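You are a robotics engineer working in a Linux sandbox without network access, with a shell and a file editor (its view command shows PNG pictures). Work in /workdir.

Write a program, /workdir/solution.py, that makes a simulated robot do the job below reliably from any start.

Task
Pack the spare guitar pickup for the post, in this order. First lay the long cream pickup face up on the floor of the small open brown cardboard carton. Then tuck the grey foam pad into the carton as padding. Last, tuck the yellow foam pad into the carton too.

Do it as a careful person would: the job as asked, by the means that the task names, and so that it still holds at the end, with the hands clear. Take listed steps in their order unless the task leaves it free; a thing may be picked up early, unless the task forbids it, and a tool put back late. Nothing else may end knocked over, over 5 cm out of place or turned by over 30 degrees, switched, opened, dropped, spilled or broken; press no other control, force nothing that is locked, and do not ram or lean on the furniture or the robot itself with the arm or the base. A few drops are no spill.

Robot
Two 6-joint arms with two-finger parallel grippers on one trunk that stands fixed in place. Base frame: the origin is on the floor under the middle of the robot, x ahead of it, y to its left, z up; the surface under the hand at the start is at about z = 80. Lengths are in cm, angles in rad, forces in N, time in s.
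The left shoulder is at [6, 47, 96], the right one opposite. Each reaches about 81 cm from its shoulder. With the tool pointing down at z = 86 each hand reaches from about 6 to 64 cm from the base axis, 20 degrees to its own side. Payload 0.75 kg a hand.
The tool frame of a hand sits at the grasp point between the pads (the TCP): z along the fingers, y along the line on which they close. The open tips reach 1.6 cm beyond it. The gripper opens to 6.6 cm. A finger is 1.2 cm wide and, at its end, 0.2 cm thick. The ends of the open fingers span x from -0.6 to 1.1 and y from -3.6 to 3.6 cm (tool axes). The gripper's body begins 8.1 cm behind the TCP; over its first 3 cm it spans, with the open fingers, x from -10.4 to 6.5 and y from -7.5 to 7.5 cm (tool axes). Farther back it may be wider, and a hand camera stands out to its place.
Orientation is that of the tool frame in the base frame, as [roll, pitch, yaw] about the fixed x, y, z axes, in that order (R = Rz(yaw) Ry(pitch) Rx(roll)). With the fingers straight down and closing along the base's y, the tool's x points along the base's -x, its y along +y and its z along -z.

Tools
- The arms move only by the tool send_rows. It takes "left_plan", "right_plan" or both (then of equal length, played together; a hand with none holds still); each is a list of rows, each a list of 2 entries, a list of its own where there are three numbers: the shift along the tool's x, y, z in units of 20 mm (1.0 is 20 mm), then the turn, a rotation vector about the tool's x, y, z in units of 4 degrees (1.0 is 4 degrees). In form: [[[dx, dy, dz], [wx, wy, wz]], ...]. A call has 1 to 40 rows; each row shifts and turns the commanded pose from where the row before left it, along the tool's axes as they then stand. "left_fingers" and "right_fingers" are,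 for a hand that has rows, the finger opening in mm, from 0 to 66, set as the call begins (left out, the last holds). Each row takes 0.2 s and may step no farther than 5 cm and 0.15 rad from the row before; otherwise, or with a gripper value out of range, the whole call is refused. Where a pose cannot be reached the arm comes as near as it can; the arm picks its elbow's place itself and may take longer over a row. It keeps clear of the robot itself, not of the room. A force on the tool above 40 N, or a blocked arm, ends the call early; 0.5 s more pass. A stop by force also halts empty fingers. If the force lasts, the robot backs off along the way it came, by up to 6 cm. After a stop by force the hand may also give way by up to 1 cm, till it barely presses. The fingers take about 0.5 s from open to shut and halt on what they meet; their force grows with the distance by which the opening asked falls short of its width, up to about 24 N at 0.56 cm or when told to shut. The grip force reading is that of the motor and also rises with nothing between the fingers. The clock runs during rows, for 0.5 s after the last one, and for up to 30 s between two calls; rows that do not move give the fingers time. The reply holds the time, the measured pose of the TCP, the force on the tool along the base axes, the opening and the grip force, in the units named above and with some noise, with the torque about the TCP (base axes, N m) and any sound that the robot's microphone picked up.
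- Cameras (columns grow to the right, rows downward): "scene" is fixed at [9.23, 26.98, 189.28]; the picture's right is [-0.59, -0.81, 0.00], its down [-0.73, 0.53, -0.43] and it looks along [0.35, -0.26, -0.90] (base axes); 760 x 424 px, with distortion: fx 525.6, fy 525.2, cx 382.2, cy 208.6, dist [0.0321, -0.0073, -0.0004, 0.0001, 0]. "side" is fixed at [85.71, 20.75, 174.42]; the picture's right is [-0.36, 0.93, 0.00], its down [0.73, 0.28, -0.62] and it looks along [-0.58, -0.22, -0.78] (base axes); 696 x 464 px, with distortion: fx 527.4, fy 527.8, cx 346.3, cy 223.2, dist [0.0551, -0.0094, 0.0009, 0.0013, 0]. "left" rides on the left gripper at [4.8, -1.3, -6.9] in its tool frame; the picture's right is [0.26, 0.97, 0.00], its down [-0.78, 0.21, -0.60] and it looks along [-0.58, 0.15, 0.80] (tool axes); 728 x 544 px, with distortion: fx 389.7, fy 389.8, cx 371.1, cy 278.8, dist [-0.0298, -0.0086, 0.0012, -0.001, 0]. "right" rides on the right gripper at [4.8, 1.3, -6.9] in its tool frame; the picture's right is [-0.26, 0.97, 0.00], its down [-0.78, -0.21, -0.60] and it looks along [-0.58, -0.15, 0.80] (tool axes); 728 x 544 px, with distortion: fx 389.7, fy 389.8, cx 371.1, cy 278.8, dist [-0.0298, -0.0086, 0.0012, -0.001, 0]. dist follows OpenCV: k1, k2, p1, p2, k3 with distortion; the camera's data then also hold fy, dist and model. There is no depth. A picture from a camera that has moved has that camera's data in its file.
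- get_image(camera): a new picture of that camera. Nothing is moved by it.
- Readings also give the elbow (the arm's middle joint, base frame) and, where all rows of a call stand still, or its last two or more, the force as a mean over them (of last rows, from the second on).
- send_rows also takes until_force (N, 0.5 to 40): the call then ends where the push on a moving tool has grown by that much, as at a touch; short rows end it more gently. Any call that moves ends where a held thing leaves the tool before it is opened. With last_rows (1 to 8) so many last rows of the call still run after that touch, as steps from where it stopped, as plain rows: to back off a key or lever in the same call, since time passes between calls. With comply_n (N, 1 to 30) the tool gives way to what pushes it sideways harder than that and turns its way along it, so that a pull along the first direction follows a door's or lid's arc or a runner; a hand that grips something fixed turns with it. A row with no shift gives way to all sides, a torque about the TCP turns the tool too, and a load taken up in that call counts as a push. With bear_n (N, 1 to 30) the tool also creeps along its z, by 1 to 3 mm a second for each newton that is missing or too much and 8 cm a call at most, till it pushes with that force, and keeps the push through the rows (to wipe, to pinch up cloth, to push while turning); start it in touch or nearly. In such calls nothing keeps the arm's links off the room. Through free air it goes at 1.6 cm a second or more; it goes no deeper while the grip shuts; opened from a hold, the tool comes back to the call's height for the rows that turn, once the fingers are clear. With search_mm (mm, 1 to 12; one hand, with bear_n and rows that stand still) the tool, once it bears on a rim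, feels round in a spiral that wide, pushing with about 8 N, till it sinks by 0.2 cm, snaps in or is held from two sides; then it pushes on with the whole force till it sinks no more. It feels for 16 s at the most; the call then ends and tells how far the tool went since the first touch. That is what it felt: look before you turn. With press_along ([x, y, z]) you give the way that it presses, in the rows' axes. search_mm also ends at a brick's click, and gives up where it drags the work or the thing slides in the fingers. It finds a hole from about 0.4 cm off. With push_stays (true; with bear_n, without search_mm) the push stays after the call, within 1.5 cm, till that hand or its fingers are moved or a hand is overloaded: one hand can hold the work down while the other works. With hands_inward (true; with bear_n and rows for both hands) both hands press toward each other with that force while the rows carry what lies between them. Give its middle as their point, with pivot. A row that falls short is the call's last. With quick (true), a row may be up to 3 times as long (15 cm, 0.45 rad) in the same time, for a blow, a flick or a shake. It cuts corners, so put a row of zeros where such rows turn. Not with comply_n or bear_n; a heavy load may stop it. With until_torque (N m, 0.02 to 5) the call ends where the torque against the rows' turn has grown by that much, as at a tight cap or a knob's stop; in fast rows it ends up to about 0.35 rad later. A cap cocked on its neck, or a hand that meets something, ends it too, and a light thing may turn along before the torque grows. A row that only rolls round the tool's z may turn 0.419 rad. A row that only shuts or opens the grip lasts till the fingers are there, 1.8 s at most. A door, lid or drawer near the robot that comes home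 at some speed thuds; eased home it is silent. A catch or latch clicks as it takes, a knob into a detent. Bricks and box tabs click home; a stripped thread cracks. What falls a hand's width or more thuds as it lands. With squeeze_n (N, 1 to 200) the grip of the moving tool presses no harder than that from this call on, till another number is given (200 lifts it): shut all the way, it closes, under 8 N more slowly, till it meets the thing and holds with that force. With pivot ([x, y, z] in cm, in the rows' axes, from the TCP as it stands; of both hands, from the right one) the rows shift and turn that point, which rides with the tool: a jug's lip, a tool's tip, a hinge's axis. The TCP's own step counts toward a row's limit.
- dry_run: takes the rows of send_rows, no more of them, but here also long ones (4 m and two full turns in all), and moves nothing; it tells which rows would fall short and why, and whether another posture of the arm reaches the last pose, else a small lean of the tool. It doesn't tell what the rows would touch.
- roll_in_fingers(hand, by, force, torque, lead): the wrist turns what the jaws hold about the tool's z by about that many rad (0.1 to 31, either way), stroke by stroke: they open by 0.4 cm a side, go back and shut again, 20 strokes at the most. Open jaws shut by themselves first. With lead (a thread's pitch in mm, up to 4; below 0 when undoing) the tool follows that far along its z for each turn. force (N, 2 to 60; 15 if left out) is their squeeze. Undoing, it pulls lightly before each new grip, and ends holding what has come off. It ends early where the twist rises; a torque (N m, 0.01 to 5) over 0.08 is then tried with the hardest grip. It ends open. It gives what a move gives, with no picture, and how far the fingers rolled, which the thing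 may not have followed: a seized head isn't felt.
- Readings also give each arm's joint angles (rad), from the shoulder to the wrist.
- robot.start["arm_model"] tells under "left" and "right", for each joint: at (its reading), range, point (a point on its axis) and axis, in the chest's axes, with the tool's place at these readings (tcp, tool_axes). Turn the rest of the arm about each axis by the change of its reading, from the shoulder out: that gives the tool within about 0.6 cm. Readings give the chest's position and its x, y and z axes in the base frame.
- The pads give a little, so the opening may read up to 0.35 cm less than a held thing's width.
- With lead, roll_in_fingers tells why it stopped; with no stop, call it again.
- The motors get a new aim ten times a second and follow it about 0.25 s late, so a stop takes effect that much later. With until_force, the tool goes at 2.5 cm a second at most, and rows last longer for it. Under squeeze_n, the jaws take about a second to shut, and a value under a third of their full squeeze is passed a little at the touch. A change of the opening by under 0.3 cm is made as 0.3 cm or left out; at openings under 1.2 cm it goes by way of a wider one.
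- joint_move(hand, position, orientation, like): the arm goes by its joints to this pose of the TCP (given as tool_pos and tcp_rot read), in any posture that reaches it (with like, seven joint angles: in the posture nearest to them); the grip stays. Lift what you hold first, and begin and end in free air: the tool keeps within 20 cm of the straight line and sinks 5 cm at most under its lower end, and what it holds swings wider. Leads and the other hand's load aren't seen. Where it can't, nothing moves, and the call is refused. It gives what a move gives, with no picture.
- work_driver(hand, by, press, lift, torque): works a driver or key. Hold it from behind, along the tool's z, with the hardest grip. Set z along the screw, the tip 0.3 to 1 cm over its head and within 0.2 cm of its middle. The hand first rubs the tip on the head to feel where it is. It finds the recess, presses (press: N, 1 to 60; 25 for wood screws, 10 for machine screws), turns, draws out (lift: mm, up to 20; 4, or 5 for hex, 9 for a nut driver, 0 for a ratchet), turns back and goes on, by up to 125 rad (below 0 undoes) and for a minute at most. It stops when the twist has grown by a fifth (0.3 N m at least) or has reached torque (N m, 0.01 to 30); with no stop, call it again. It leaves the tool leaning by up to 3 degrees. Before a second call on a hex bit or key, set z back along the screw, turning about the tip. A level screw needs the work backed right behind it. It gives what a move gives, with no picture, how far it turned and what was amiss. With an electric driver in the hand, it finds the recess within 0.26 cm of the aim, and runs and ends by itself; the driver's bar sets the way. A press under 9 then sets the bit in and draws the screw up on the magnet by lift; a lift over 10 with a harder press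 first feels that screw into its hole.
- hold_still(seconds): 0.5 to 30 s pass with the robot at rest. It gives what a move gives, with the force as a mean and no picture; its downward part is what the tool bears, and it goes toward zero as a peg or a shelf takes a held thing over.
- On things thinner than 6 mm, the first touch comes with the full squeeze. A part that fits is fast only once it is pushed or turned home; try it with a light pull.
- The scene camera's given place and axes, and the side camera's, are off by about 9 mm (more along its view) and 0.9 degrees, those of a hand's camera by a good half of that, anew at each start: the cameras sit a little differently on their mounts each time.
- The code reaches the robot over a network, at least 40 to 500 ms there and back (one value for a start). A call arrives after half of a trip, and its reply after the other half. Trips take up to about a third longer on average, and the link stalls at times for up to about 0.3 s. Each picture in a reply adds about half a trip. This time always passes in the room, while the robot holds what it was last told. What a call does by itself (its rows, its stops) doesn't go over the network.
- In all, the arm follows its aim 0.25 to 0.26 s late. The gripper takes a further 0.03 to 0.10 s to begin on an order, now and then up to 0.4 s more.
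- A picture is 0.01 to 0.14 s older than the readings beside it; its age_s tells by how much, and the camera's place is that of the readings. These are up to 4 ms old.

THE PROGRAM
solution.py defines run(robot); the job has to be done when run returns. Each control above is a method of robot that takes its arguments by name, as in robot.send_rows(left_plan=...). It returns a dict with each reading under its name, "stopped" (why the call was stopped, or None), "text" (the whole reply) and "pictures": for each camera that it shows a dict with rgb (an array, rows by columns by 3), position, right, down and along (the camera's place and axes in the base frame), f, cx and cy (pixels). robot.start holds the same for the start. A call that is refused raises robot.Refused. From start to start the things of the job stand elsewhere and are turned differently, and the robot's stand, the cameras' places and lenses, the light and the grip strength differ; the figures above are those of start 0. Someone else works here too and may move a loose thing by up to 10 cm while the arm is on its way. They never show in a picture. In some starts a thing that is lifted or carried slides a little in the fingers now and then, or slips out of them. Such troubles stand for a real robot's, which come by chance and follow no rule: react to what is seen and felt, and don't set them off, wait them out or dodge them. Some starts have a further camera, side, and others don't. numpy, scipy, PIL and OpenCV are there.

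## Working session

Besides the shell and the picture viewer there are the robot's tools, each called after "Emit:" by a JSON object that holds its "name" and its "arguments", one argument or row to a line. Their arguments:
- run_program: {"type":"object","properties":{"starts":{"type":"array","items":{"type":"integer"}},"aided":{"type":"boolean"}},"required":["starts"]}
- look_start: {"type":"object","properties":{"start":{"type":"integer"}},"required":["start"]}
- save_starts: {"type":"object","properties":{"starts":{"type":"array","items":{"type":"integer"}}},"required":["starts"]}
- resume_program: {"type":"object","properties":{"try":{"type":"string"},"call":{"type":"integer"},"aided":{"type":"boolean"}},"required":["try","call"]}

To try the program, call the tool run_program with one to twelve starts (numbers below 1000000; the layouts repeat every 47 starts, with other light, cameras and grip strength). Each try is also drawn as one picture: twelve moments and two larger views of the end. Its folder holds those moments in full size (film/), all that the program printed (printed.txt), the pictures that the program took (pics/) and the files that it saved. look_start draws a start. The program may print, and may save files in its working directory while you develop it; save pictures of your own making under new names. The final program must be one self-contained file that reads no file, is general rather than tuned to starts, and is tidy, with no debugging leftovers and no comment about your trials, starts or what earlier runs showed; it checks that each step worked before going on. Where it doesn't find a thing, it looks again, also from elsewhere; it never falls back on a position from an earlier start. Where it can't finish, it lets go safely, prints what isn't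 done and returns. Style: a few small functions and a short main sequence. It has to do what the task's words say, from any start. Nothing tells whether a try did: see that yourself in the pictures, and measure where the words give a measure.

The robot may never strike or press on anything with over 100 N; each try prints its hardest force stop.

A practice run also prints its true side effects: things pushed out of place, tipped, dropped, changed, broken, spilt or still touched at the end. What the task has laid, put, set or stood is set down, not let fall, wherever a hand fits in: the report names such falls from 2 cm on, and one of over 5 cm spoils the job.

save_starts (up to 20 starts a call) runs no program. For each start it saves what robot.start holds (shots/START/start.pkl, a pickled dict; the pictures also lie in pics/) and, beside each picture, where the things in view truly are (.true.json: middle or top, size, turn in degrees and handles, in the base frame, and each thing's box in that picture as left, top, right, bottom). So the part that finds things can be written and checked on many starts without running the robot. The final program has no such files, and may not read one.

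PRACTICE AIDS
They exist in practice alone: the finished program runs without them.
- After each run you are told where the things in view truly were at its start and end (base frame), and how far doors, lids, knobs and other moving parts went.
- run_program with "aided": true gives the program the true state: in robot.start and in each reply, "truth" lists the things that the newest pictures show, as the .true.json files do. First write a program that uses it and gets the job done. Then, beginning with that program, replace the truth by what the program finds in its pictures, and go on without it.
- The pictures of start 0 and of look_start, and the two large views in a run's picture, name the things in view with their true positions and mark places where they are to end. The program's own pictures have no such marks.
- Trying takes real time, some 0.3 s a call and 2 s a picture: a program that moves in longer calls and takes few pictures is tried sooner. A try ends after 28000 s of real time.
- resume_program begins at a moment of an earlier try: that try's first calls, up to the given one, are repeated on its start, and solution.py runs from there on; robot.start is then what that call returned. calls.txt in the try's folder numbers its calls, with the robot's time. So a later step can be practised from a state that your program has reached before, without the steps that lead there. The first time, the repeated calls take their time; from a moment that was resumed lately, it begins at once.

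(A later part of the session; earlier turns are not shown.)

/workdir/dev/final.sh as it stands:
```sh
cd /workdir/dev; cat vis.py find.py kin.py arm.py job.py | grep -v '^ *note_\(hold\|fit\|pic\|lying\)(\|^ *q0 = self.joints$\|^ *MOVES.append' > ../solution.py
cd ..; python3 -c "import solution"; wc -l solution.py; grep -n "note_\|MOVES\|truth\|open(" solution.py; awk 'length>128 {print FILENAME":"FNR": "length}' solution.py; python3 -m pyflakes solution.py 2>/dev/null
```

Emit:
{"name": "run_program", "arguments": {
  "starts": [54,55,56,57,59,61,62,63,64,65]
}}

```text
start 54: the program ran to its end; ended at 188 s after 137 calls; force stops 0; side effects: none; picture: runs/027_start54/film.png
truly, at the start (base frame, cm): cream spare pickup middle [37.8, -1.3, 80.7], turned 101.0 degrees; screw box top [47.1, -1.0, 80.4], turned 55.0 degrees; grey foam cleaning pad middle [38.6, 30.8, 81.4]; open screw carton middle [47.1, -1.0, 81.8], turned 55.0 degrees; yellow foam wax applicator middle [42.4, -14.1, 81.4]; nine volt battery middle [35.4, 11.8, 80.8], turned -90.0 degrees; third tuning peg middle [59.8, 31.7, 83.3], turned to 0.0 degrees (shut 0.0, open 360.0); third string post middle [62.9, 31.7, 85.7], turned to 0.0 degrees (shut 0.0, open 360.0); second tuning peg middle [59.9, 35.1, 83.3], turned to 0.0 degrees (shut 0.0, open 360.0); second string post middle [62.9, 35.1, 85.7], turned to 0.0 degrees (shut 0.0, open 360.0); black test probe middle [64.5, 18.0, 80.6], turned -90.0 degrees; first tuning peg middle [59.9, 38.5, 83.3], turned to 0.0 degrees (shut 0.0, open 360.0); first string post middle [62.9, 38.5, 85.7], turned to 0.0 degrees (shut 0.0, open 360.0); sixth string post middle [67.1, 31.7, 85.7], turned to -0.0 degrees (shut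 0.0, open 360.0); red test probe middle [64.5, 10.0, 80.6], turned -90.0 degrees; fifth string post middle [67.1, 35.1, 85.7], turned to -0.0 degrees (shut 0.0, open 360.0)
truly, at the end (base frame, cm): cream spare pickup middle [44.4, -0.4, 81.1], turned 56.0 degrees; screw box top [46.7, -1.0, 80.4], turned 56.0 degrees; grey foam cleaning pad middle [46.6, -3.3, 81.8]; open screw carton middle [46.7, -1.0, 81.8], turned 56.0 degrees; yellow foam wax applicator middle [49.2, 1.1, 81.9]; ink pad lid middle [53.5, -56.5, 81.4], turned to -0.0 degrees (shut 0.0, open 115.0); rubber stamp middle [55.0, -46.0, 83.9], turned -90.0 degrees; black ink pad middle [53.7, -56.5, 80.6], turned -90.0 degrees; second tuning peg middle [59.9, 35.1, 83.3], turned to 0.0 degrees (shut 0.0, open 360.0); third tuning peg middle [59.8, 31.7, 83.3], turned to 0.0 degrees (shut 0.0, open 360.0)
truly, parts that move: third tuning peg turns from 0 (shut) to 360 (open) degrees: 0 at the start, 0 to 0 on the way, 0 at the end; third string post turns from 0 (shut) to 360 (open) degrees: 0 at the start, 0 to 0 on the way, 0 at the end; second tuning peg turns from 0 (shut) to 360 (open) degrees: 0 at the start, 0 to 0 on the way, 0 at the end; second string post turns from 0 (shut) to 360 (open) degrees: 0 at the start, 0 to 0 on the way, 0 at the end; first tuning peg turns from 0 (shut) to 360 (open) degrees: 0 at the start, 0 to 0 on the way, 0 at the end; first string post turns from 0 (shut) to 360 (open) degrees: 0 at the start, 0 to 0 on the way, 0 at the end; sixth string post turns from 0 (shut) to 360 (open) degrees: -0 at the start, -0 to -0 on the way, -0 at the end; fifth string post turns from 0 (shut) to 360 (open) degrees: -0 at the start, -0 to -0 on the way, -0 at the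 end
end t188 right

start 55: the program ran to its end; ended at 233 s after 154 calls; force stops 0; side effects: none; picture: runs/027_start55/film.png
truly, at the start (base frame, cm): cream spare pickup middle [32.9, -20.1, 80.7], turned 52.0 degrees; screw box top [46.7, -2.1, 80.4], turned -112.0 degrees; grey foam cleaning pad middle [50.7, 15.9, 81.4]; open screw carton middle [46.7, -2.1, 81.8], turned -112.0 degrees; yellow foam wax applicator middle [47.0, -13.7, 81.4]; nine volt battery middle [36.5, 8.4, 80.8], turned -90.0 degrees; white index card middle [63.0, -14.0, 80.0], turned -90.0 degrees; third tuning peg middle [64.8, 31.7, 83.3], turned to 0.0 degrees (shut 0.0, open 360.0); maple finish sample middle [67.0, -28.0, 80.6], turned -86.0 degrees; third string post middle [67.9, 31.7, 85.7], turned to 0.0 degrees (shut 0.0, open 360.0); red test probe middle [69.5, 10.0, 80.6], turned -90.0 degrees; second tuning peg middle [64.9, 35.1, 83.3], turned to 0.0 degrees (shut 0.0, open 360.0); black test probe middle [69.5, 18.0, 80.6], turned -90.0 degrees; second string post middle [67.9, 35.1, 85.7], turned to 0.0 degrees (shut 0.0, open 360.0)
truly, at the end (base frame, cm): cream spare pickup middle [43.9, -1.8, 81.1], turned 68.0 degrees; screw box top [46.3, -2.1, 80.4], turned -112.0 degrees; grey foam cleaning pad middle [46.1, -4.4, 81.8]; open screw carton middle [46.3, -2.1, 81.8], turned -112.0 degrees; yellow foam wax applicator middle [48.3, 0.6, 81.9]; ink pad lid middle [58.5, -56.5, 81.4], turned to -0.0 degrees (shut 0.0, open 115.0); rubber stamp middle [60.0, -46.0, 83.9], turned -90.0 degrees; black ink pad middle [58.7, -56.5, 80.6], turned -90.0 degrees
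truly, parts that move: third tuning peg turns from 0 (shut) to 360 (open) degrees: 0 at the start, 0 to 0 on the way, 0 at the end; third string post turns from 0 (shut) to 360 (open) degrees: 0 at the start, 0 to 0 on the way, 0 at the end; second tuning peg turns from 0 (shut) to 360 (open) degrees: 0 at the start, 0 to 0 on the way, 0 at the end; second string post turns from 0 (shut) to 360 (open) degrees: 0 at the start, 0 to 0 on the way, 0 at the end; ink pad lid turns from 0 (shut) to 115 (open) degrees: -0 at the start, -0 to -0 on the way, -0 at the end; control plate tone knob turns from 0 (shut) to 300 (open) degrees: 0 at the start, 0 to 0 on the way, 0 at the end; control plate volume knob turns from 0 (shut) to 300 (open) degrees: 0 at the start, 0 to 0 on the way, 0 at the end; sixth string post turns from 0 (shut) to 360 (open) degrees: -0 at the start, -0 to -0 on the way, -0 at the end
#20 Trying again: the right arm stopped: stopped in row 7 (right hand): the held thing left the tool; the commanded pose is now the measured one
end t233 right

start 56: the program ran to its end; ended at 222 s after 142 calls; force stops 0; side effects: none; picture: runs/027_start56/film.png
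truly, at the start (base frame, cm): cream spare pickup middle [25.5, 0.4, 80.7], turned 128.0 degrees; screw box top [45.8, -0.3, 80.4], turned 2.0 degrees; grey foam cleaning pad middle [45.1, 24.0, 81.4]; open screw carton middle [45.8, -0.3, 81.8], turned 2.0 degrees; yellow foam wax applicator middle [33.2, -10.2, 81.4]; nine volt battery middle [31.5, 16.0, 80.8], turned -90.0 degrees; third tuning peg middle [59.8, 21.7, 83.3], turned to 0.0 degrees (shut 0.0, open 360.0); second tuning peg middle [59.8, 25.1, 83.3], turned to 0.0 degrees (shut 0.0, open 360.0); first tuning peg middle [59.8, 28.5, 83.3], turned to 0.0 degrees (shut 0.0, open 360.0); third string post middle [62.9, 21.7, 85.7], turned to 0.0 degrees (shut 0.0, open 360.0); second string post middle [62.9, 25.1, 85.7], turned to 0.0 degrees (shut 0.0, open 360.0); first string post middle [62.9, 28.5, 85.7], turned to 0.0 degrees (shut 0.0, open 360.0); sixth string post middle [67.1, 21.7, 85.7], turned to -0.0 degrees (shut 0.0, open 360.0); fifth string post middle [67.1, 25.1, 85.7], turned to -0.0 degrees (shut 0.0, open 360.0); fourth string post middle [67.1, 28.5, 85.7], turned to -0.0 degrees (shut 0.0, open 360.0); white index card middle [58.0, -24.0, 80.0], turned -90.0 degrees
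truly, at the end (base frame, cm): cream spare pickup middle [45.1, -4.1, 81.1], turned -3.0 degrees; screw box top [45.6, -1.9, 80.4], turned -2.0 degrees; grey foam cleaning pad middle [43.7, -0.6, 81.8]; open screw carton middle [45.6, -1.9, 81.8], turned -2.0 degrees; yellow foam wax applicator middle [48.8, -1.1, 81.9]; rubber stamp middle [55.0, -56.0, 83.9], turned -90.0 degrees; ink pad lid middle [53.5, -66.5, 81.4], turned to -0.0 degrees (shut 0.0, open 115.0); black ink pad middle [53.7, -66.5, 80.6], turned -90.0 degrees; nine volt battery middle [31.5, 16.0, 80.8], turned -90.0 degrees; maple finish sample middle [62.0, -38.0, 80.6], turned -86.0 degrees
truly, parts that move: third tuning peg turns from 0 (shut) to 360 (open) degrees: 0 at the start, 0 to 0 on the way, 0 at the end; second tuning peg turns from 0 (shut) to 360 (open) degrees: 0 at the start, 0 to 0 on the way, 0 at the end; first tuning peg turns from 0 (shut) to 360 (open) degrees: 0 at the start, 0 to 0 on the way, 0 at the end; third string post turns from 0 (shut) to 360 (open) degrees: 0 at the start, 0 to 0 on the way, 0 at the end; second string post turns from 0 (shut) to 360 (open) degrees: 0 at the start, 0 to 0 on the way, 0 at the end; first string post turns from 0 (shut) to 360 (open) degrees: 0 at the start, 0 to 0 on the way, 0 at the end; sixth string post turns from 0 (shut) to 360 (open) degrees: -0 at the start, -0 to -0 on the way, -0 at the end; fifth string post turns from 0 (shut) to 360 (open) degrees: -0 at the start, -0 to -0 on the way, -0 at the end
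end t222 right

start 57: the program ran to its end; ended at 134 s after 112 calls; force stops 0; side effects: none; picture: runs/027_start57/film.png
truly, at the start (base frame, cm): cream spare pickup middle [27.6, -21.5, 80.7], turned -118.0 degrees; screw box top [43.3, -23.3, 80.4], turned -147.0 degrees; grey foam cleaning pad middle [46.3, -3.9, 81.4]; open screw carton middle [43.3, -23.3, 81.8], turned -147.0 degrees; yellow foam wax applicator middle [34.3, -36.5, 81.4]; first tuning peg middle [59.8, 28.5, 83.3], turned to 0.0 degrees (shut 0.0, open 360.0); cork-faced neck rest middle [65.0, 40.0, 81.8], turned -90.0 degrees; first string post middle [62.9, 28.5, 85.7], turned to 0.0 degrees (shut 0.0, open 360.0); second tuning peg middle [59.8, 25.1, 83.3], turned to 0.0 degrees (shut 0.0, open 360.0); second string post middle [62.9, 25.1, 85.7], turned to 0.0 degrees (shut 0.0, open 360.0); fourth string post middle [67.1, 28.5, 85.7], turned to -0.0 degrees (shut 0.0, open 360.0); third tuning peg middle [59.8, 21.7, 83.3], turned to 0.0 degrees (shut 0.0, open 360.0); third string post middle [62.9, 21.7, 85.7], turned to 0.0 degrees (shut 0.0, open 360.0); fifth string post middle [67.1, 25.1, 85.7], turned to -0.0 degrees (shut 0.0, open 360.0); fourth tuning peg middle [70.2, 28.5, 83.3], turned to -0.0 degrees (shut 0.0, open 360.0); sixth string post middle [67.1, 21.7, 85.7], turned to -0.0 degrees (shut 0.0, open 360.0)
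truly, at the end (base frame, cm): cream spare pickup middle [43.2, -25.4, 81.1], turned -148.0 degrees; screw box top [42.9, -22.9, 80.4], turned -147.0 degrees; grey foam cleaning pad middle [40.4, -23.2, 81.8]; open screw carton middle [42.9, -22.9, 81.8], turned -147.0 degrees; yellow foam wax applicator middle [45.1, -20.5, 81.9]; rubber stamp middle [55.0, -56.0, 83.9], turned -90.0 degrees; ink pad lid middle [53.5, -66.5, 81.4], turned to -0.0 degrees (shut 0.0, open 115.0); black ink pad middle [53.7, -66.5, 80.6], turned -90.0 degrees
truly, parts that move: first tuning peg turns from 0 (shut) to 360 (open) degrees: 0 at the start, 0 to 0 on the way, 0 at the end; first string post turns from 0 (shut) to 360 (open) degrees: 0 at the start, 0 to 0 on the way, 0 at the end; second tuning peg turns from 0 (shut) to 360 (open) degrees: 0 at the start, 0 to 0 on the way, 0 at the end; second string post turns from 0 (shut) to 360 (open) degrees: 0 at the start, 0 to 0 on the way, 0 at the end; fourth string post turns from 0 (shut) to 360 (open) degrees: -0 at the start, -0 to -0 on the way, -0 at the end; third tuning peg turns from 0 (shut) to 360 (open) degrees: 0 at the start, 0 to 0 on the way, 0 at the end; third string post turns from 0 (shut) to 360 (open) degrees: 0 at the start, 0 to 0 on the way, 0 at the end; fifth string post turns from 0 (shut) to 360 (open) degrees: -0 at the start, -0 to -0 on the way, -0 at the end
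end t134 right

start 59: the program ran to its end; ended at 196 s after 123 calls; force stops 0; side effects: none; picture: runs/027_start59/film.png
truly, at the start (base frame, cm): cream spare pickup middle [29.4, -23.4, 80.7], turned 0.0 degrees; screw box top [40.9, -11.6, 80.4], turned 70.0 degrees; grey foam cleaning pad middle [35.4, 4.3, 81.4]; open screw carton middle [40.9, -11.6, 81.8], turned 70.0 degrees; yellow foam wax applicator middle [32.5, -33.7, 81.4]; nine volt battery middle [31.5, -7.1, 80.8], turned -90.0 degrees; rubber stamp middle [55.0, -46.0, 83.9], turned -90.0 degrees; white index card middle [58.0, -14.0, 80.0], turned -90.0 degrees; ink pad lid middle [53.5, -56.5, 81.4], turned to -0.0 degrees (shut 0.0, open 115.0); black ink pad middle [53.7, -56.5, 80.6], turned -90.0 degrees; red test probe middle [64.5, 10.0, 80.6], turned -90.0 degrees
truly, at the end (base frame, cm): cream spare pickup middle [38.7, -12.1, 81.1], turned 69.0 degrees; screw box top [41.1, -12.1, 80.4], turned 69.0 degrees; grey foam cleaning pad middle [41.5, -14.7, 81.8]; open screw carton middle [41.1, -12.1, 81.8], turned 69.0 degrees; yellow foam wax applicator middle [43.0, -9.8, 81.9]; ink pad lid middle [53.5, -56.5, 81.4], turned to -0.0 degrees (shut 0.0, open 115.0); rubber stamp middle [55.0, -46.0, 83.9], turned -90.0 degrees; black ink pad middle [53.7, -56.5, 80.6], turned -90.0 degrees; first tuning peg middle [59.8, 38.5, 83.3], turned to 0.0 degrees (shut 0.0, open 360.0); second tuning peg middle [59.8, 35.1, 83.3], turned to 0.0 degrees (shut 0.0, open 360.0); third tuning peg middle [59.8, 31.7, 83.3], turned to 0.0 degrees (shut 0.0, open 360.0)
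truly, parts that move: ink pad lid turns from 0 (shut) to 115 (open) degrees: -0 at the start, -0 to -0 on the way, -0 at the end; first tuning peg turns from 0 (shut) to 360 (open) degrees: 0 at the start, 0 to 0 on the way, 0 at the end; second tuning peg turns from 0 (shut) to 360 (open) degrees: 0 at the start, 0 to 0 on the way, 0 at the end; third tuning peg turns from 0 (shut) to 360 (open) degrees: 0 at the start, 0 to 0 on the way, 0 at the end; control plate tone knob turns from 0 (shut) to 300 (open) degrees: 0 at the start, 0 to 0 on the way, 0 at the end; control plate volume knob turns from 0 (shut) to 300 (open) degrees: 0 at the start, 0 to 0 on the way, 0 at the end; sixth string post turns from 0 (shut) to 360 (open) degrees: -0 at the start, -0 to -0 on the way, -0 at the end; fifth string post turns from 0 (shut) to 360 (open) degrees: -0 at the start, -0 to -0 on the way, -0 at the end
end t196 right

start 61: the program ran to its end; ended at 222 s after 153 calls; force stops 0; side effects: none; picture: runs/027_start61/film.png
truly, at the start (base frame, cm): cream spare pickup middle [39.9, -6.1, 80.7], turned -132.0 degrees; screw box top [43.5, 19.7, 80.4], turned -96.0 degrees; grey foam cleaning pad middle [48.1, 34.8, 81.4]; open screw carton middle [43.5, 19.7, 81.8], turned -96.0 degrees; yellow foam wax applicator middle [45.8, -16.2, 81.4]; nine volt battery middle [36.5, 18.5, 80.8], turned -90.0 degrees; first tuning peg middle [64.8, 28.5, 83.3], turned to 0.0 degrees (shut 0.0, open 360.0); first string post middle [67.9, 28.5, 85.7], turned to 0.0 degrees (shut 0.0, open 360.0); second tuning peg middle [64.8, 25.1, 83.3], turned to 0.0 degrees (shut 0.0, open 360.0); second string post middle [67.9, 25.1, 85.7], turned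 to 0.0 degrees (shut 0.0, open 360.0); third tuning peg middle [64.8, 21.7, 83.3], turned to 0.0 degrees (shut 0.0, open 360.0); third string post middle [67.9, 21.7, 85.7], turned to 0.0 degrees (shut 0.0, open 360.0); fourth string post middle [72.1, 28.5, 85.7], turned to -0.0 degrees (shut 0.0, open 360.0); fifth string post middle [72.1, 25.1, 85.7], turned to -0.0 degrees (shut 0.0, open 360.0); cork-faced neck rest middle [70.0, 40.0, 81.8], turned -90.0 degrees; sixth string post middle [72.1, 21.7, 85.7], turned to -0.0 degrees (shut 0.0, open 360.0)
truly, at the end (base frame, cm): cream spare pickup middle [40.6, 21.4, 81.1], turned -96.0 degrees; screw box top [42.7, 20.1, 80.4], turned -96.0 degrees; grey foam cleaning pad middle [43.9, 22.2, 81.8]; open screw carton middle [42.7, 20.1, 81.8], turned -96.0 degrees; yellow foam wax applicator middle [43.3, 16.9, 81.8]; nine volt battery middle [36.5, 18.5, 80.8], turned -90.0 degrees; rubber stamp middle [60.0, -56.0, 83.9], turned -90.0 degrees; ink pad lid middle [58.5, -66.5, 81.4], turned to -0.0 degrees (shut 0.0, open 115.0); black ink pad middle [58.7, -66.5, 80.6], turned -90.0 degrees
truly, parts that move: first tuning peg turns from 0 (shut) to 360 (open) degrees: 0 at the start, 0 to 0 on the way, 0 at the end; first string post turns from 0 (shut) to 360 (open) degrees: 0 at the start, 0 to 0 on the way, 0 at the end; second tuning peg turns from 0 (shut) to 360 (open) degrees: 0 at the start, 0 to 0 on the way, 0 at the end; second string post turns from 0 (shut) to 360 (open) degrees: 0 at the start, 0 to 0 on the way, 0 at the end; third tuning peg turns from 0 (shut) to 360 (open) degrees: 0 at the start, 0 to 0 on the way, 0 at the end; third string post turns from 0 (shut) to 360 (open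) degrees: 0 at the start, 0 to 0 on the way, 0 at the end; fourth string post turns from 0 (shut) to 360 (open) degrees: -0 at the start, -0 to -0 on the way, -0 at the end; fifth string post turns from 0 (shut) to 360 (open) degrees: -0 at the start, -0 to -0 on the way, -0 at the end
end t222 left

start 62: the program ran to its end; ended at 189 s after 146 calls; force stops 0; side effects: none; picture: runs/027_start62/film.png
truly, at the start (base frame, cm): cream spare pickup middle [27.0, -27.5, 80.7], turned 99.0 degrees; screw box top [46.0, -7.5, 80.4], turned -82.0 degrees; grey foam cleaning pad middle [42.8, 12.6, 81.4]; open screw carton middle [46.0, -7.5, 81.8], turned -82.0 degrees; yellow foam wax applicator middle [46.0, -25.1, 81.4]; nine volt battery middle [31.5, -2.3, 80.8], turned -90.0 degrees; third tuning peg middle [59.8, 26.7, 83.3], turned to 0.0 degrees (shut 0.0, open 360.0); red test probe middle [64.5, 5.0, 80.6], turned -90.0 degrees; third string post middle [62.9, 26.7, 85.7], turned to 0.0 degrees (shut 0.0, open 360.0); black test probe middle [64.5, 13.0, 80.6], turned -90.0 degrees; white index card middle [58.0, -19.0, 80.0], turned -90.0 degrees; second tuning peg middle [59.8, 30.1, 83.3], turned to 0.0 degrees (shut 0.0, open 360.0); second string post middle [62.9, 30.1, 85.7], turned to 0.0 degrees (shut 0.0, open 360.0); first tuning peg middle [59.8, 33.5, 83.3], turned to 0.0 degrees (shut 0.0, open 360.0); sixth string post middle [67.1, 26.7, 85.7], turned to -0.0 degrees (shut 0.0, open 360.0); maple finish sample middle [62.0, -33.0, 80.6], turned -86.0 degrees
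truly, at the end (base frame, cm): cream spare pickup middle [44.1, -9.0, 81.1], turned 98.0 degrees; screw box top [46.2, -7.7, 80.4], turned -82.0 degrees; grey foam cleaning pad middle [47.6, -9.6, 81.8]; open screw carton middle [46.2, -7.7, 81.8], turned -82.0 degrees; yellow foam wax applicator middle [46.6, -4.5, 81.9]; rubber stamp middle [55.0, -51.0, 83.9], turned -90.0 degrees; ink pad lid middle [53.5, -61.5, 81.4], turned to -0.0 degrees (shut 0.0, open 115.0); black ink pad middle [53.7, -61.5, 80.6], turned -90.0 degrees; first tuning peg middle [59.8, 33.5, 83.3], turned to 0.0 degrees (shut 0.0, open 360.0); second tuning peg middle [59.8, 30.1, 83.3], turned to 0.0 degrees (shut 0.0, open 360.0)
truly, parts that move: third tuning peg turns from 0 (shut) to 360 (open) degrees: 0 at the start, 0 to 0 on the way, 0 at the end; third string post turns from 0 (shut) to 360 (open) degrees: 0 at the start, 0 to 0 on the way, 0 at the end; second tuning peg turns from 0 (shut) to 360 (open) degrees: 0 at the start, 0 to 0 on the way, 0 at the end; second string post turns from 0 (shut) to 360 (open) degrees: 0 at the start, 0 to 0 on the way, 0 at the end; first tuning peg turns from 0 (shut) to 360 (open) degrees: 0 at the start, 0 to 0 on the way, 0 at the end; sixth string post turns from 0 (shut) to 360 (open) degrees: -0 at the start, -0 to -0 on the way, -0 at the end; ink pad lid turns from 0 (shut) to 115 (open) degrees: -0 at the start, -0 to -0 on the way, -0 at the end; control plate tone knob turns from 0 (shut) to 300 (open) degrees: 0 at the start, 0 to 0 on the way, 0 at the end
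#14 Trying again: the pickup is not where it was
end t189 right

start 63: the program ran to its end; ended at 200 s after 138 calls; force stops 0; side effects: none; picture: runs/027_start63/film.png
truly, at the start (base frame, cm): cream spare pickup middle [40.3, -18.1, 80.7], turned -14.0 degrees; screw box top [54.8, -1.7, 80.4], turned 103.0 degrees; grey foam cleaning pad middle [43.8, -10.0, 81.4]; open screw carton middle [54.8, -1.7, 81.8], turned 103.0 degrees; yellow foam wax applicator middle [34.4, -26.5, 81.4]; nine volt battery middle [36.5, -4.3, 80.8], turned -90.0 degrees; red test probe middle [69.5, 5.0, 80.6], turned -90.0 degrees; third tuning peg middle [64.8, 26.7, 83.3], turned to 0.0 degrees (shut 0.0, open 360.0); black test probe middle [69.5, 13.0, 80.6], turned -90.0 degrees; third string post middle [67.9, 26.7, 85.7], turned to 0.0 degrees (shut 0.0, open 360.0); white index card middle [63.0, -19.0, 80.0], turned -90.0 degrees; second tuning peg middle [64.8, 30.1, 83.3], turned to 0.0 degrees (shut 0.0, open 360.0); second string post middle [67.9, 30.1, 85.7], turned to 0.0 degrees (shut 0.0, open 360.0)
truly, at the end (base frame, cm): cream spare pickup middle [52.1, -4.9, 81.1], turned 101.0 degrees; screw box top [54.1, -3.5, 80.4], turned 101.0 degrees; grey foam cleaning pad middle [55.7, -5.5, 81.8]; open screw carton middle [54.1, -3.5, 81.8], turned 101.0 degrees; yellow foam wax applicator middle [54.3, -0.5, 81.9]; rubber stamp middle [60.0, -51.0, 83.9], turned -90.0 degrees; ink pad lid middle [58.5, -61.5, 81.4], turned to -0.0 degrees (shut 0.0, open 115.0); black ink pad middle [58.7, -61.5, 80.6], turned -90.0 degrees
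truly, parts that move: third tuning peg turns from 0 (shut) to 360 (open) degrees: 0 at the start, 0 to 0 on the way, 0 at the end; third string post turns from 0 (shut) to 360 (open) degrees: 0 at the start, 0 to 0 on the way, 0 at the end; second tuning peg turns from 0 (shut) to 360 (open) degrees: 0 at the start, 0 to 0 on the way, 0 at the end; second string post turns from 0 (shut) to 360 (open) degrees: 0 at the start, 0 to 0 on the way, 0 at the end; ink pad lid turns from 0 (shut) to 115 (open) degrees: -0 at the start, -0 to -0 on the way, -0 at the end; control plate tone knob turns from 0 (shut) to 300 (open) degrees: 0 at the start, 0 to 0 on the way, 0 at the end; control plate volume knob turns from 0 (shut) to 300 (open) degrees: 0 at the start, 0 to 0 on the way, 0 at the end; sixth string post turns from 0 (shut) to 360 (open) degrees: -0 at the start, -0 to -0 on the way, -0 at the end
end t200 right

start 64: the program ran to its end; ended at 192 s after 138 calls; force stops 0; side effects: none; picture: runs/027_start64/film.png
truly, at the start (base frame, cm): cream spare pickup middle [26.7, -21.3, 80.7], turned 81.0 degrees; screw box top [49.9, -4.6, 80.4], turned 99.0 degrees; grey foam cleaning pad middle [46.1, 9.6, 81.4]; open screw carton middle [49.9, -4.6, 81.8], turned 99.0 degrees; yellow foam wax applicator middle [35.3, -16.4, 81.4]; nine volt battery middle [26.9, 1.8, 80.8], turned -90.0 degrees; third tuning peg middle [59.8, 21.7, 83.3], turned to 0.0 degrees (shut 0.0, open 360.0); third string post middle [62.9, 21.7, 85.7], turned to 0.0 degrees (shut 0.0, open 360.0); black test probe middle [64.5, 8.0, 80.6], turned -90.0 degrees; second tuning peg middle [59.8, 25.1, 83.3], turned to 0.0 degrees (shut 0.0, open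 360.0); red test probe middle [64.5, 0.0, 80.6], turned -90.0 degrees; first tuning peg middle [59.8, 28.5, 83.3], turned to 0.0 degrees (shut 0.0, open 360.0); sixth string post middle [67.1, 21.7, 85.7], turned to -0.0 degrees (shut 0.0, open 360.0); white index card middle [58.0, -24.0, 80.0], turned -90.0 degrees; fifth string post middle [67.1, 25.1, 85.7], turned to -0.0 degrees (shut 0.0, open 360.0); sixth tuning peg middle [70.2, 21.7, 83.3], turned to -0.0 degrees (shut 0.0, open 360.0)
truly, at the end (base frame, cm): cream spare pickup middle [47.5, -6.5, 81.1], turned 102.0 degrees; screw box top [49.5, -4.9, 80.4], turned 102.0 degrees; grey foam cleaning pad middle [50.9, -6.8, 81.8]; open screw carton middle [49.5, -4.9, 81.8], turned 102.0 degrees; yellow foam wax applicator middle [49.6, -1.6, 81.8]; rubber stamp middle [55.0, -56.0, 83.9], turned -90.0 degrees; ink pad lid middle [53.5, -66.5, 81.4], turned to -0.0 degrees (shut 0.0, open 115.0); black ink pad middle [53.7, -66.5, 80.6], turned -90.0 degrees
truly, parts that move: third tuning peg turns from 0 (shut) to 360 (open) degrees: 0 at the start, 0 to 0 on the way, 0 at the end; third string post turns from 0 (shut) to 360 (open) degrees: 0 at the start, 0 to 0 on the way, 0 at the end; second tuning peg turns from 0 (shut) to 360 (open) degrees: 0 at the start, 0 to 0 on the way, 0 at the end; first tuning peg turns from 0 (shut) to 360 (open) degrees: 0 at the start, 0 to 0 on the way, 0 at the end; sixth string post turns from 0 (shut) to 360 (open) degrees: -0 at the start, -0 to -0 on the way, -0 at the end; fifth string post turns from 0 (shut) to 360 (open) degrees: -0 at the start, -0 to -0 on the way, -0 at the end; sixth tuning peg turns from 0 (shut) to 360 (open) degrees: -0 at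 the start, -0 to -0 on the way, -0 at the end; ink pad lid turns from 0 (shut) to 115 (open) degrees: -0 at the start, -0 to -0 on the way, -0 at the end
end t192 right

start 65: the program ran to its end; ended at 189 s after 148 calls; force stops 0; side effects: none; picture: runs/027_start65/film.png
truly, at the start (base frame, cm): cream spare pickup middle [26.7, -17.9, 80.7], turned -170.0 degrees; screw box top [44.2, -8.8, 80.4], turned -59.0 degrees; grey foam cleaning pad middle [37.9, 19.7, 81.4]; open screw carton middle [44.2, -8.8, 81.8], turned -59.0 degrees; yellow foam wax applicator middle [31.6, -25.1, 81.4]; nine volt battery middle [31.5, 2.5, 80.8], turned -90.0 degrees; white index card middle [58.0, -19.0, 80.0], turned -90.0 degrees; maple finish sample middle [62.0, -33.0, 80.6], turned -86.0 degrees; rubber stamp middle [55.0, -51.0, 83.9], turned -90.0 degrees
truly, at the end (base frame, cm): cream spare pickup middle [49.1, -6.9, 81.1], turned -48.0 degrees; screw box top [50.1, -4.5, 80.4], turned -48.0 degrees; grey foam cleaning pad middle [52.1, -5.3, 81.8]; open screw carton middle [50.1, -4.5, 81.8], turned -48.0 degrees; yellow foam wax applicator middle [48.4, -1.5, 81.9]; rubber stamp middle [55.0, -51.0, 83.9], turned -90.0 degrees; ink pad lid middle [53.5, -61.5, 81.4], turned to -0.0 degrees (shut 0.0, open 115.0); black ink pad middle [53.7, -61.5, 80.6], turned -90.0 degrees; first tuning peg middle [59.8, 33.5, 83.3], turned to 0.0 degrees (shut 0.0, open 360.0)
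truly, parts that move: first tuning peg turns from 0 (shut) to 360 (open) degrees: 0 at the start, 0 to 0 on the way, 0 at the end; second tuning peg turns from 0 (shut) to 360 (open) degrees: 0 at the start, 0 to 0 on the way, 0 at the end; ink pad lid turns from 0 (shut) to 115 (open) degrees: -0 at the start, -0 to -0 on the way, -0 at the end; control plate tone knob turns from 0 (shut) to 300 (open) degrees: 0 at the start, 0 to 0 on the way, 0 at the end; control plate volume knob turns from 0 (shut) to 300 (open) degrees: 0 at the start, 0 to 0 on the way, 0 at the end; third tuning peg turns from 0 (shut) to 360 (open) degrees: 0 at the start, 0 to 0 on the way, 0 at the end; third string post turns from 0 (shut) to 360 (open) degrees: 0 at the start, 0 to 0 on the way, 0 at the end; sixth string post turns from 0 (shut) to 360 (open) degrees: -0 at the start, -0 to -0 on the way, -0 at the end
end t189 right
```

```bash
cd /workdir/dev; grep "rec carton\|hover carton\|==" ../runs/027_start65/log.txt | head -14 | cut -c1-130; cat > t19.py <<'E'
import sys,glob,cv2,numpy as np,os
ims=[]
for d in sorted(g for p in sys.argv[1:] for g in glob.glob(f'/workdir/runs/{p}*')):
    fs=sorted(f for f in glob.glob(d+'/pics/*.png') if 'left' in f or 'right' in f)
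    im=cv2.imread(fs[-1]); 
    b,g,r=[im[...,i].astype(float) for i in range(3)]
    m=((r>1.12*g)&(g>1.12*b)&(r>70)).astype(np.uint8); m[:, :140]=0; m[:,620:]=0; m[420:]=0
    n,lab,st,cen=cv2.connectedComponentsWithStats(cv2.dilate(m,np.ones((9,9))))
    k=1+np.argmax(st[1:,4]); x,y,w,h=st[k,:4]; cx,cy=x+w//2,y+h//2
    im=cv2.copyMakeBorder(im,160,160,160,160,cv2.BORDER_CONSTANT)[cy:cy+320,cx+20:cx+300].copy()
    cv2.putText(im,os.path.basename(d),(4,16),0,.5,(0,255,0),1); ims.append(im)
while len(ims)%5: ims.append(ims[0]*0)
cv2.imwrite('/tmp/m1.png',np.vstack([np.hstack(ims[i:i+5]) for i in range(0,len(ims),5)]))
E
python3 t19.py 027_
```

```text
#0 t0 == search 
#4 t7 == survey pickup
#6 t13    fit rec carton [44.03 -8.88 80.  ] yaw 122 tilt 0.2 e1.00 s1.00 seen1.00 col0.99
#6 t13 == fetch pickup
#8 t18 == pick_up right pickup 
#18 t27 == put_in pickup 
#18 t27 == hover right  
#20 t31    fit hover carton [44.24 -8.66 80.1 ] yaw 129 tilt 0.1 e0.00 s0.33 seen0.62
#22 t33    fit rec carton [51.02 -3.33 79.65] yaw 130 tilt 2.7 e1.00 s1.00 seen0.98 col0.92
#24 t35    fit rec carton [50.97 -3.34 79.61] yaw 130 tilt 1.3 e1.00 s1.00 seen0.89 col0.95
#24 t35 == hover right  
#26 t37    fit hover carton [51.17 -3.84 79.97] yaw 130 tilt 0.7 e1.00 s1.00 seen0.50
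#30 t41    fit hover carton [51.17 -3.9  79.97] yaw 130 tilt 0.6 e1.00 s1.00 seen0.57
#34 t45 == let_go right   
```

View /tmp/m1.png

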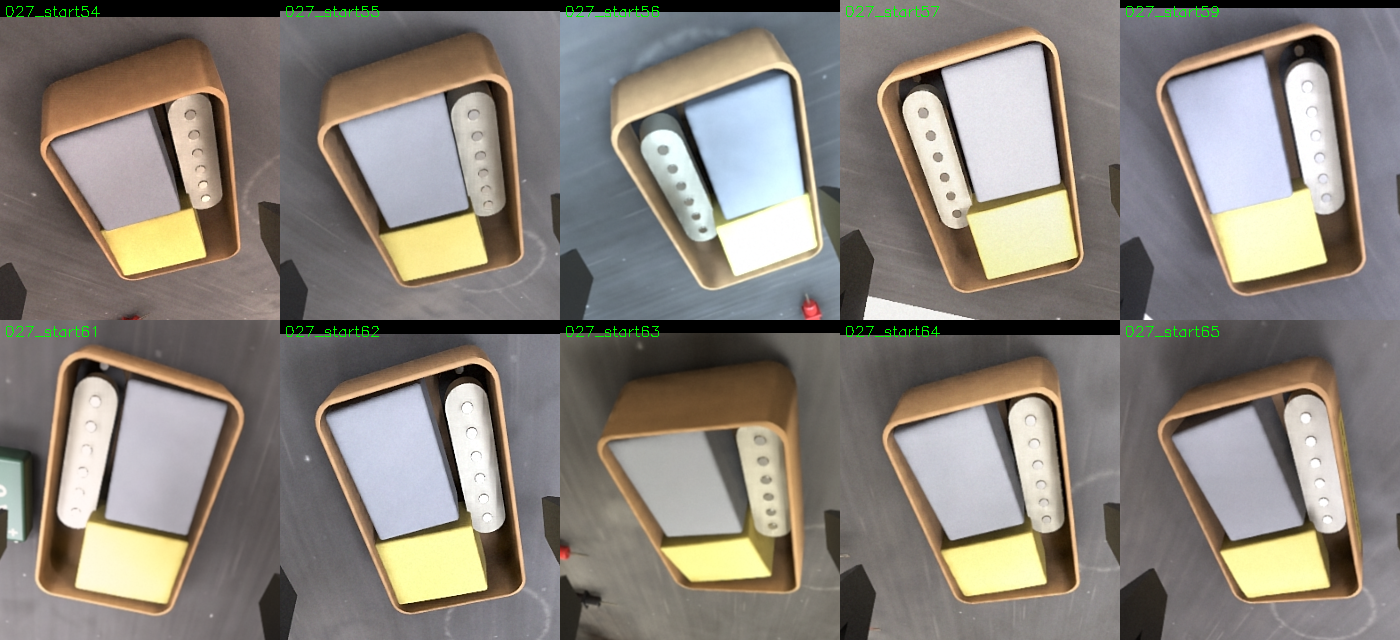

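```bash
cd /workdir/dev; sh final.sh; cd ..; grep -n -i "trial\|start [0-9]\|debug\|earlier run\|TODO" solution.py; md5sum solution.py; cp solution.py dev/old/final_v12.py
```

```text
1046 solution.py
623afa0c8dd22b1521da86a05ff84eed  solution.py
```

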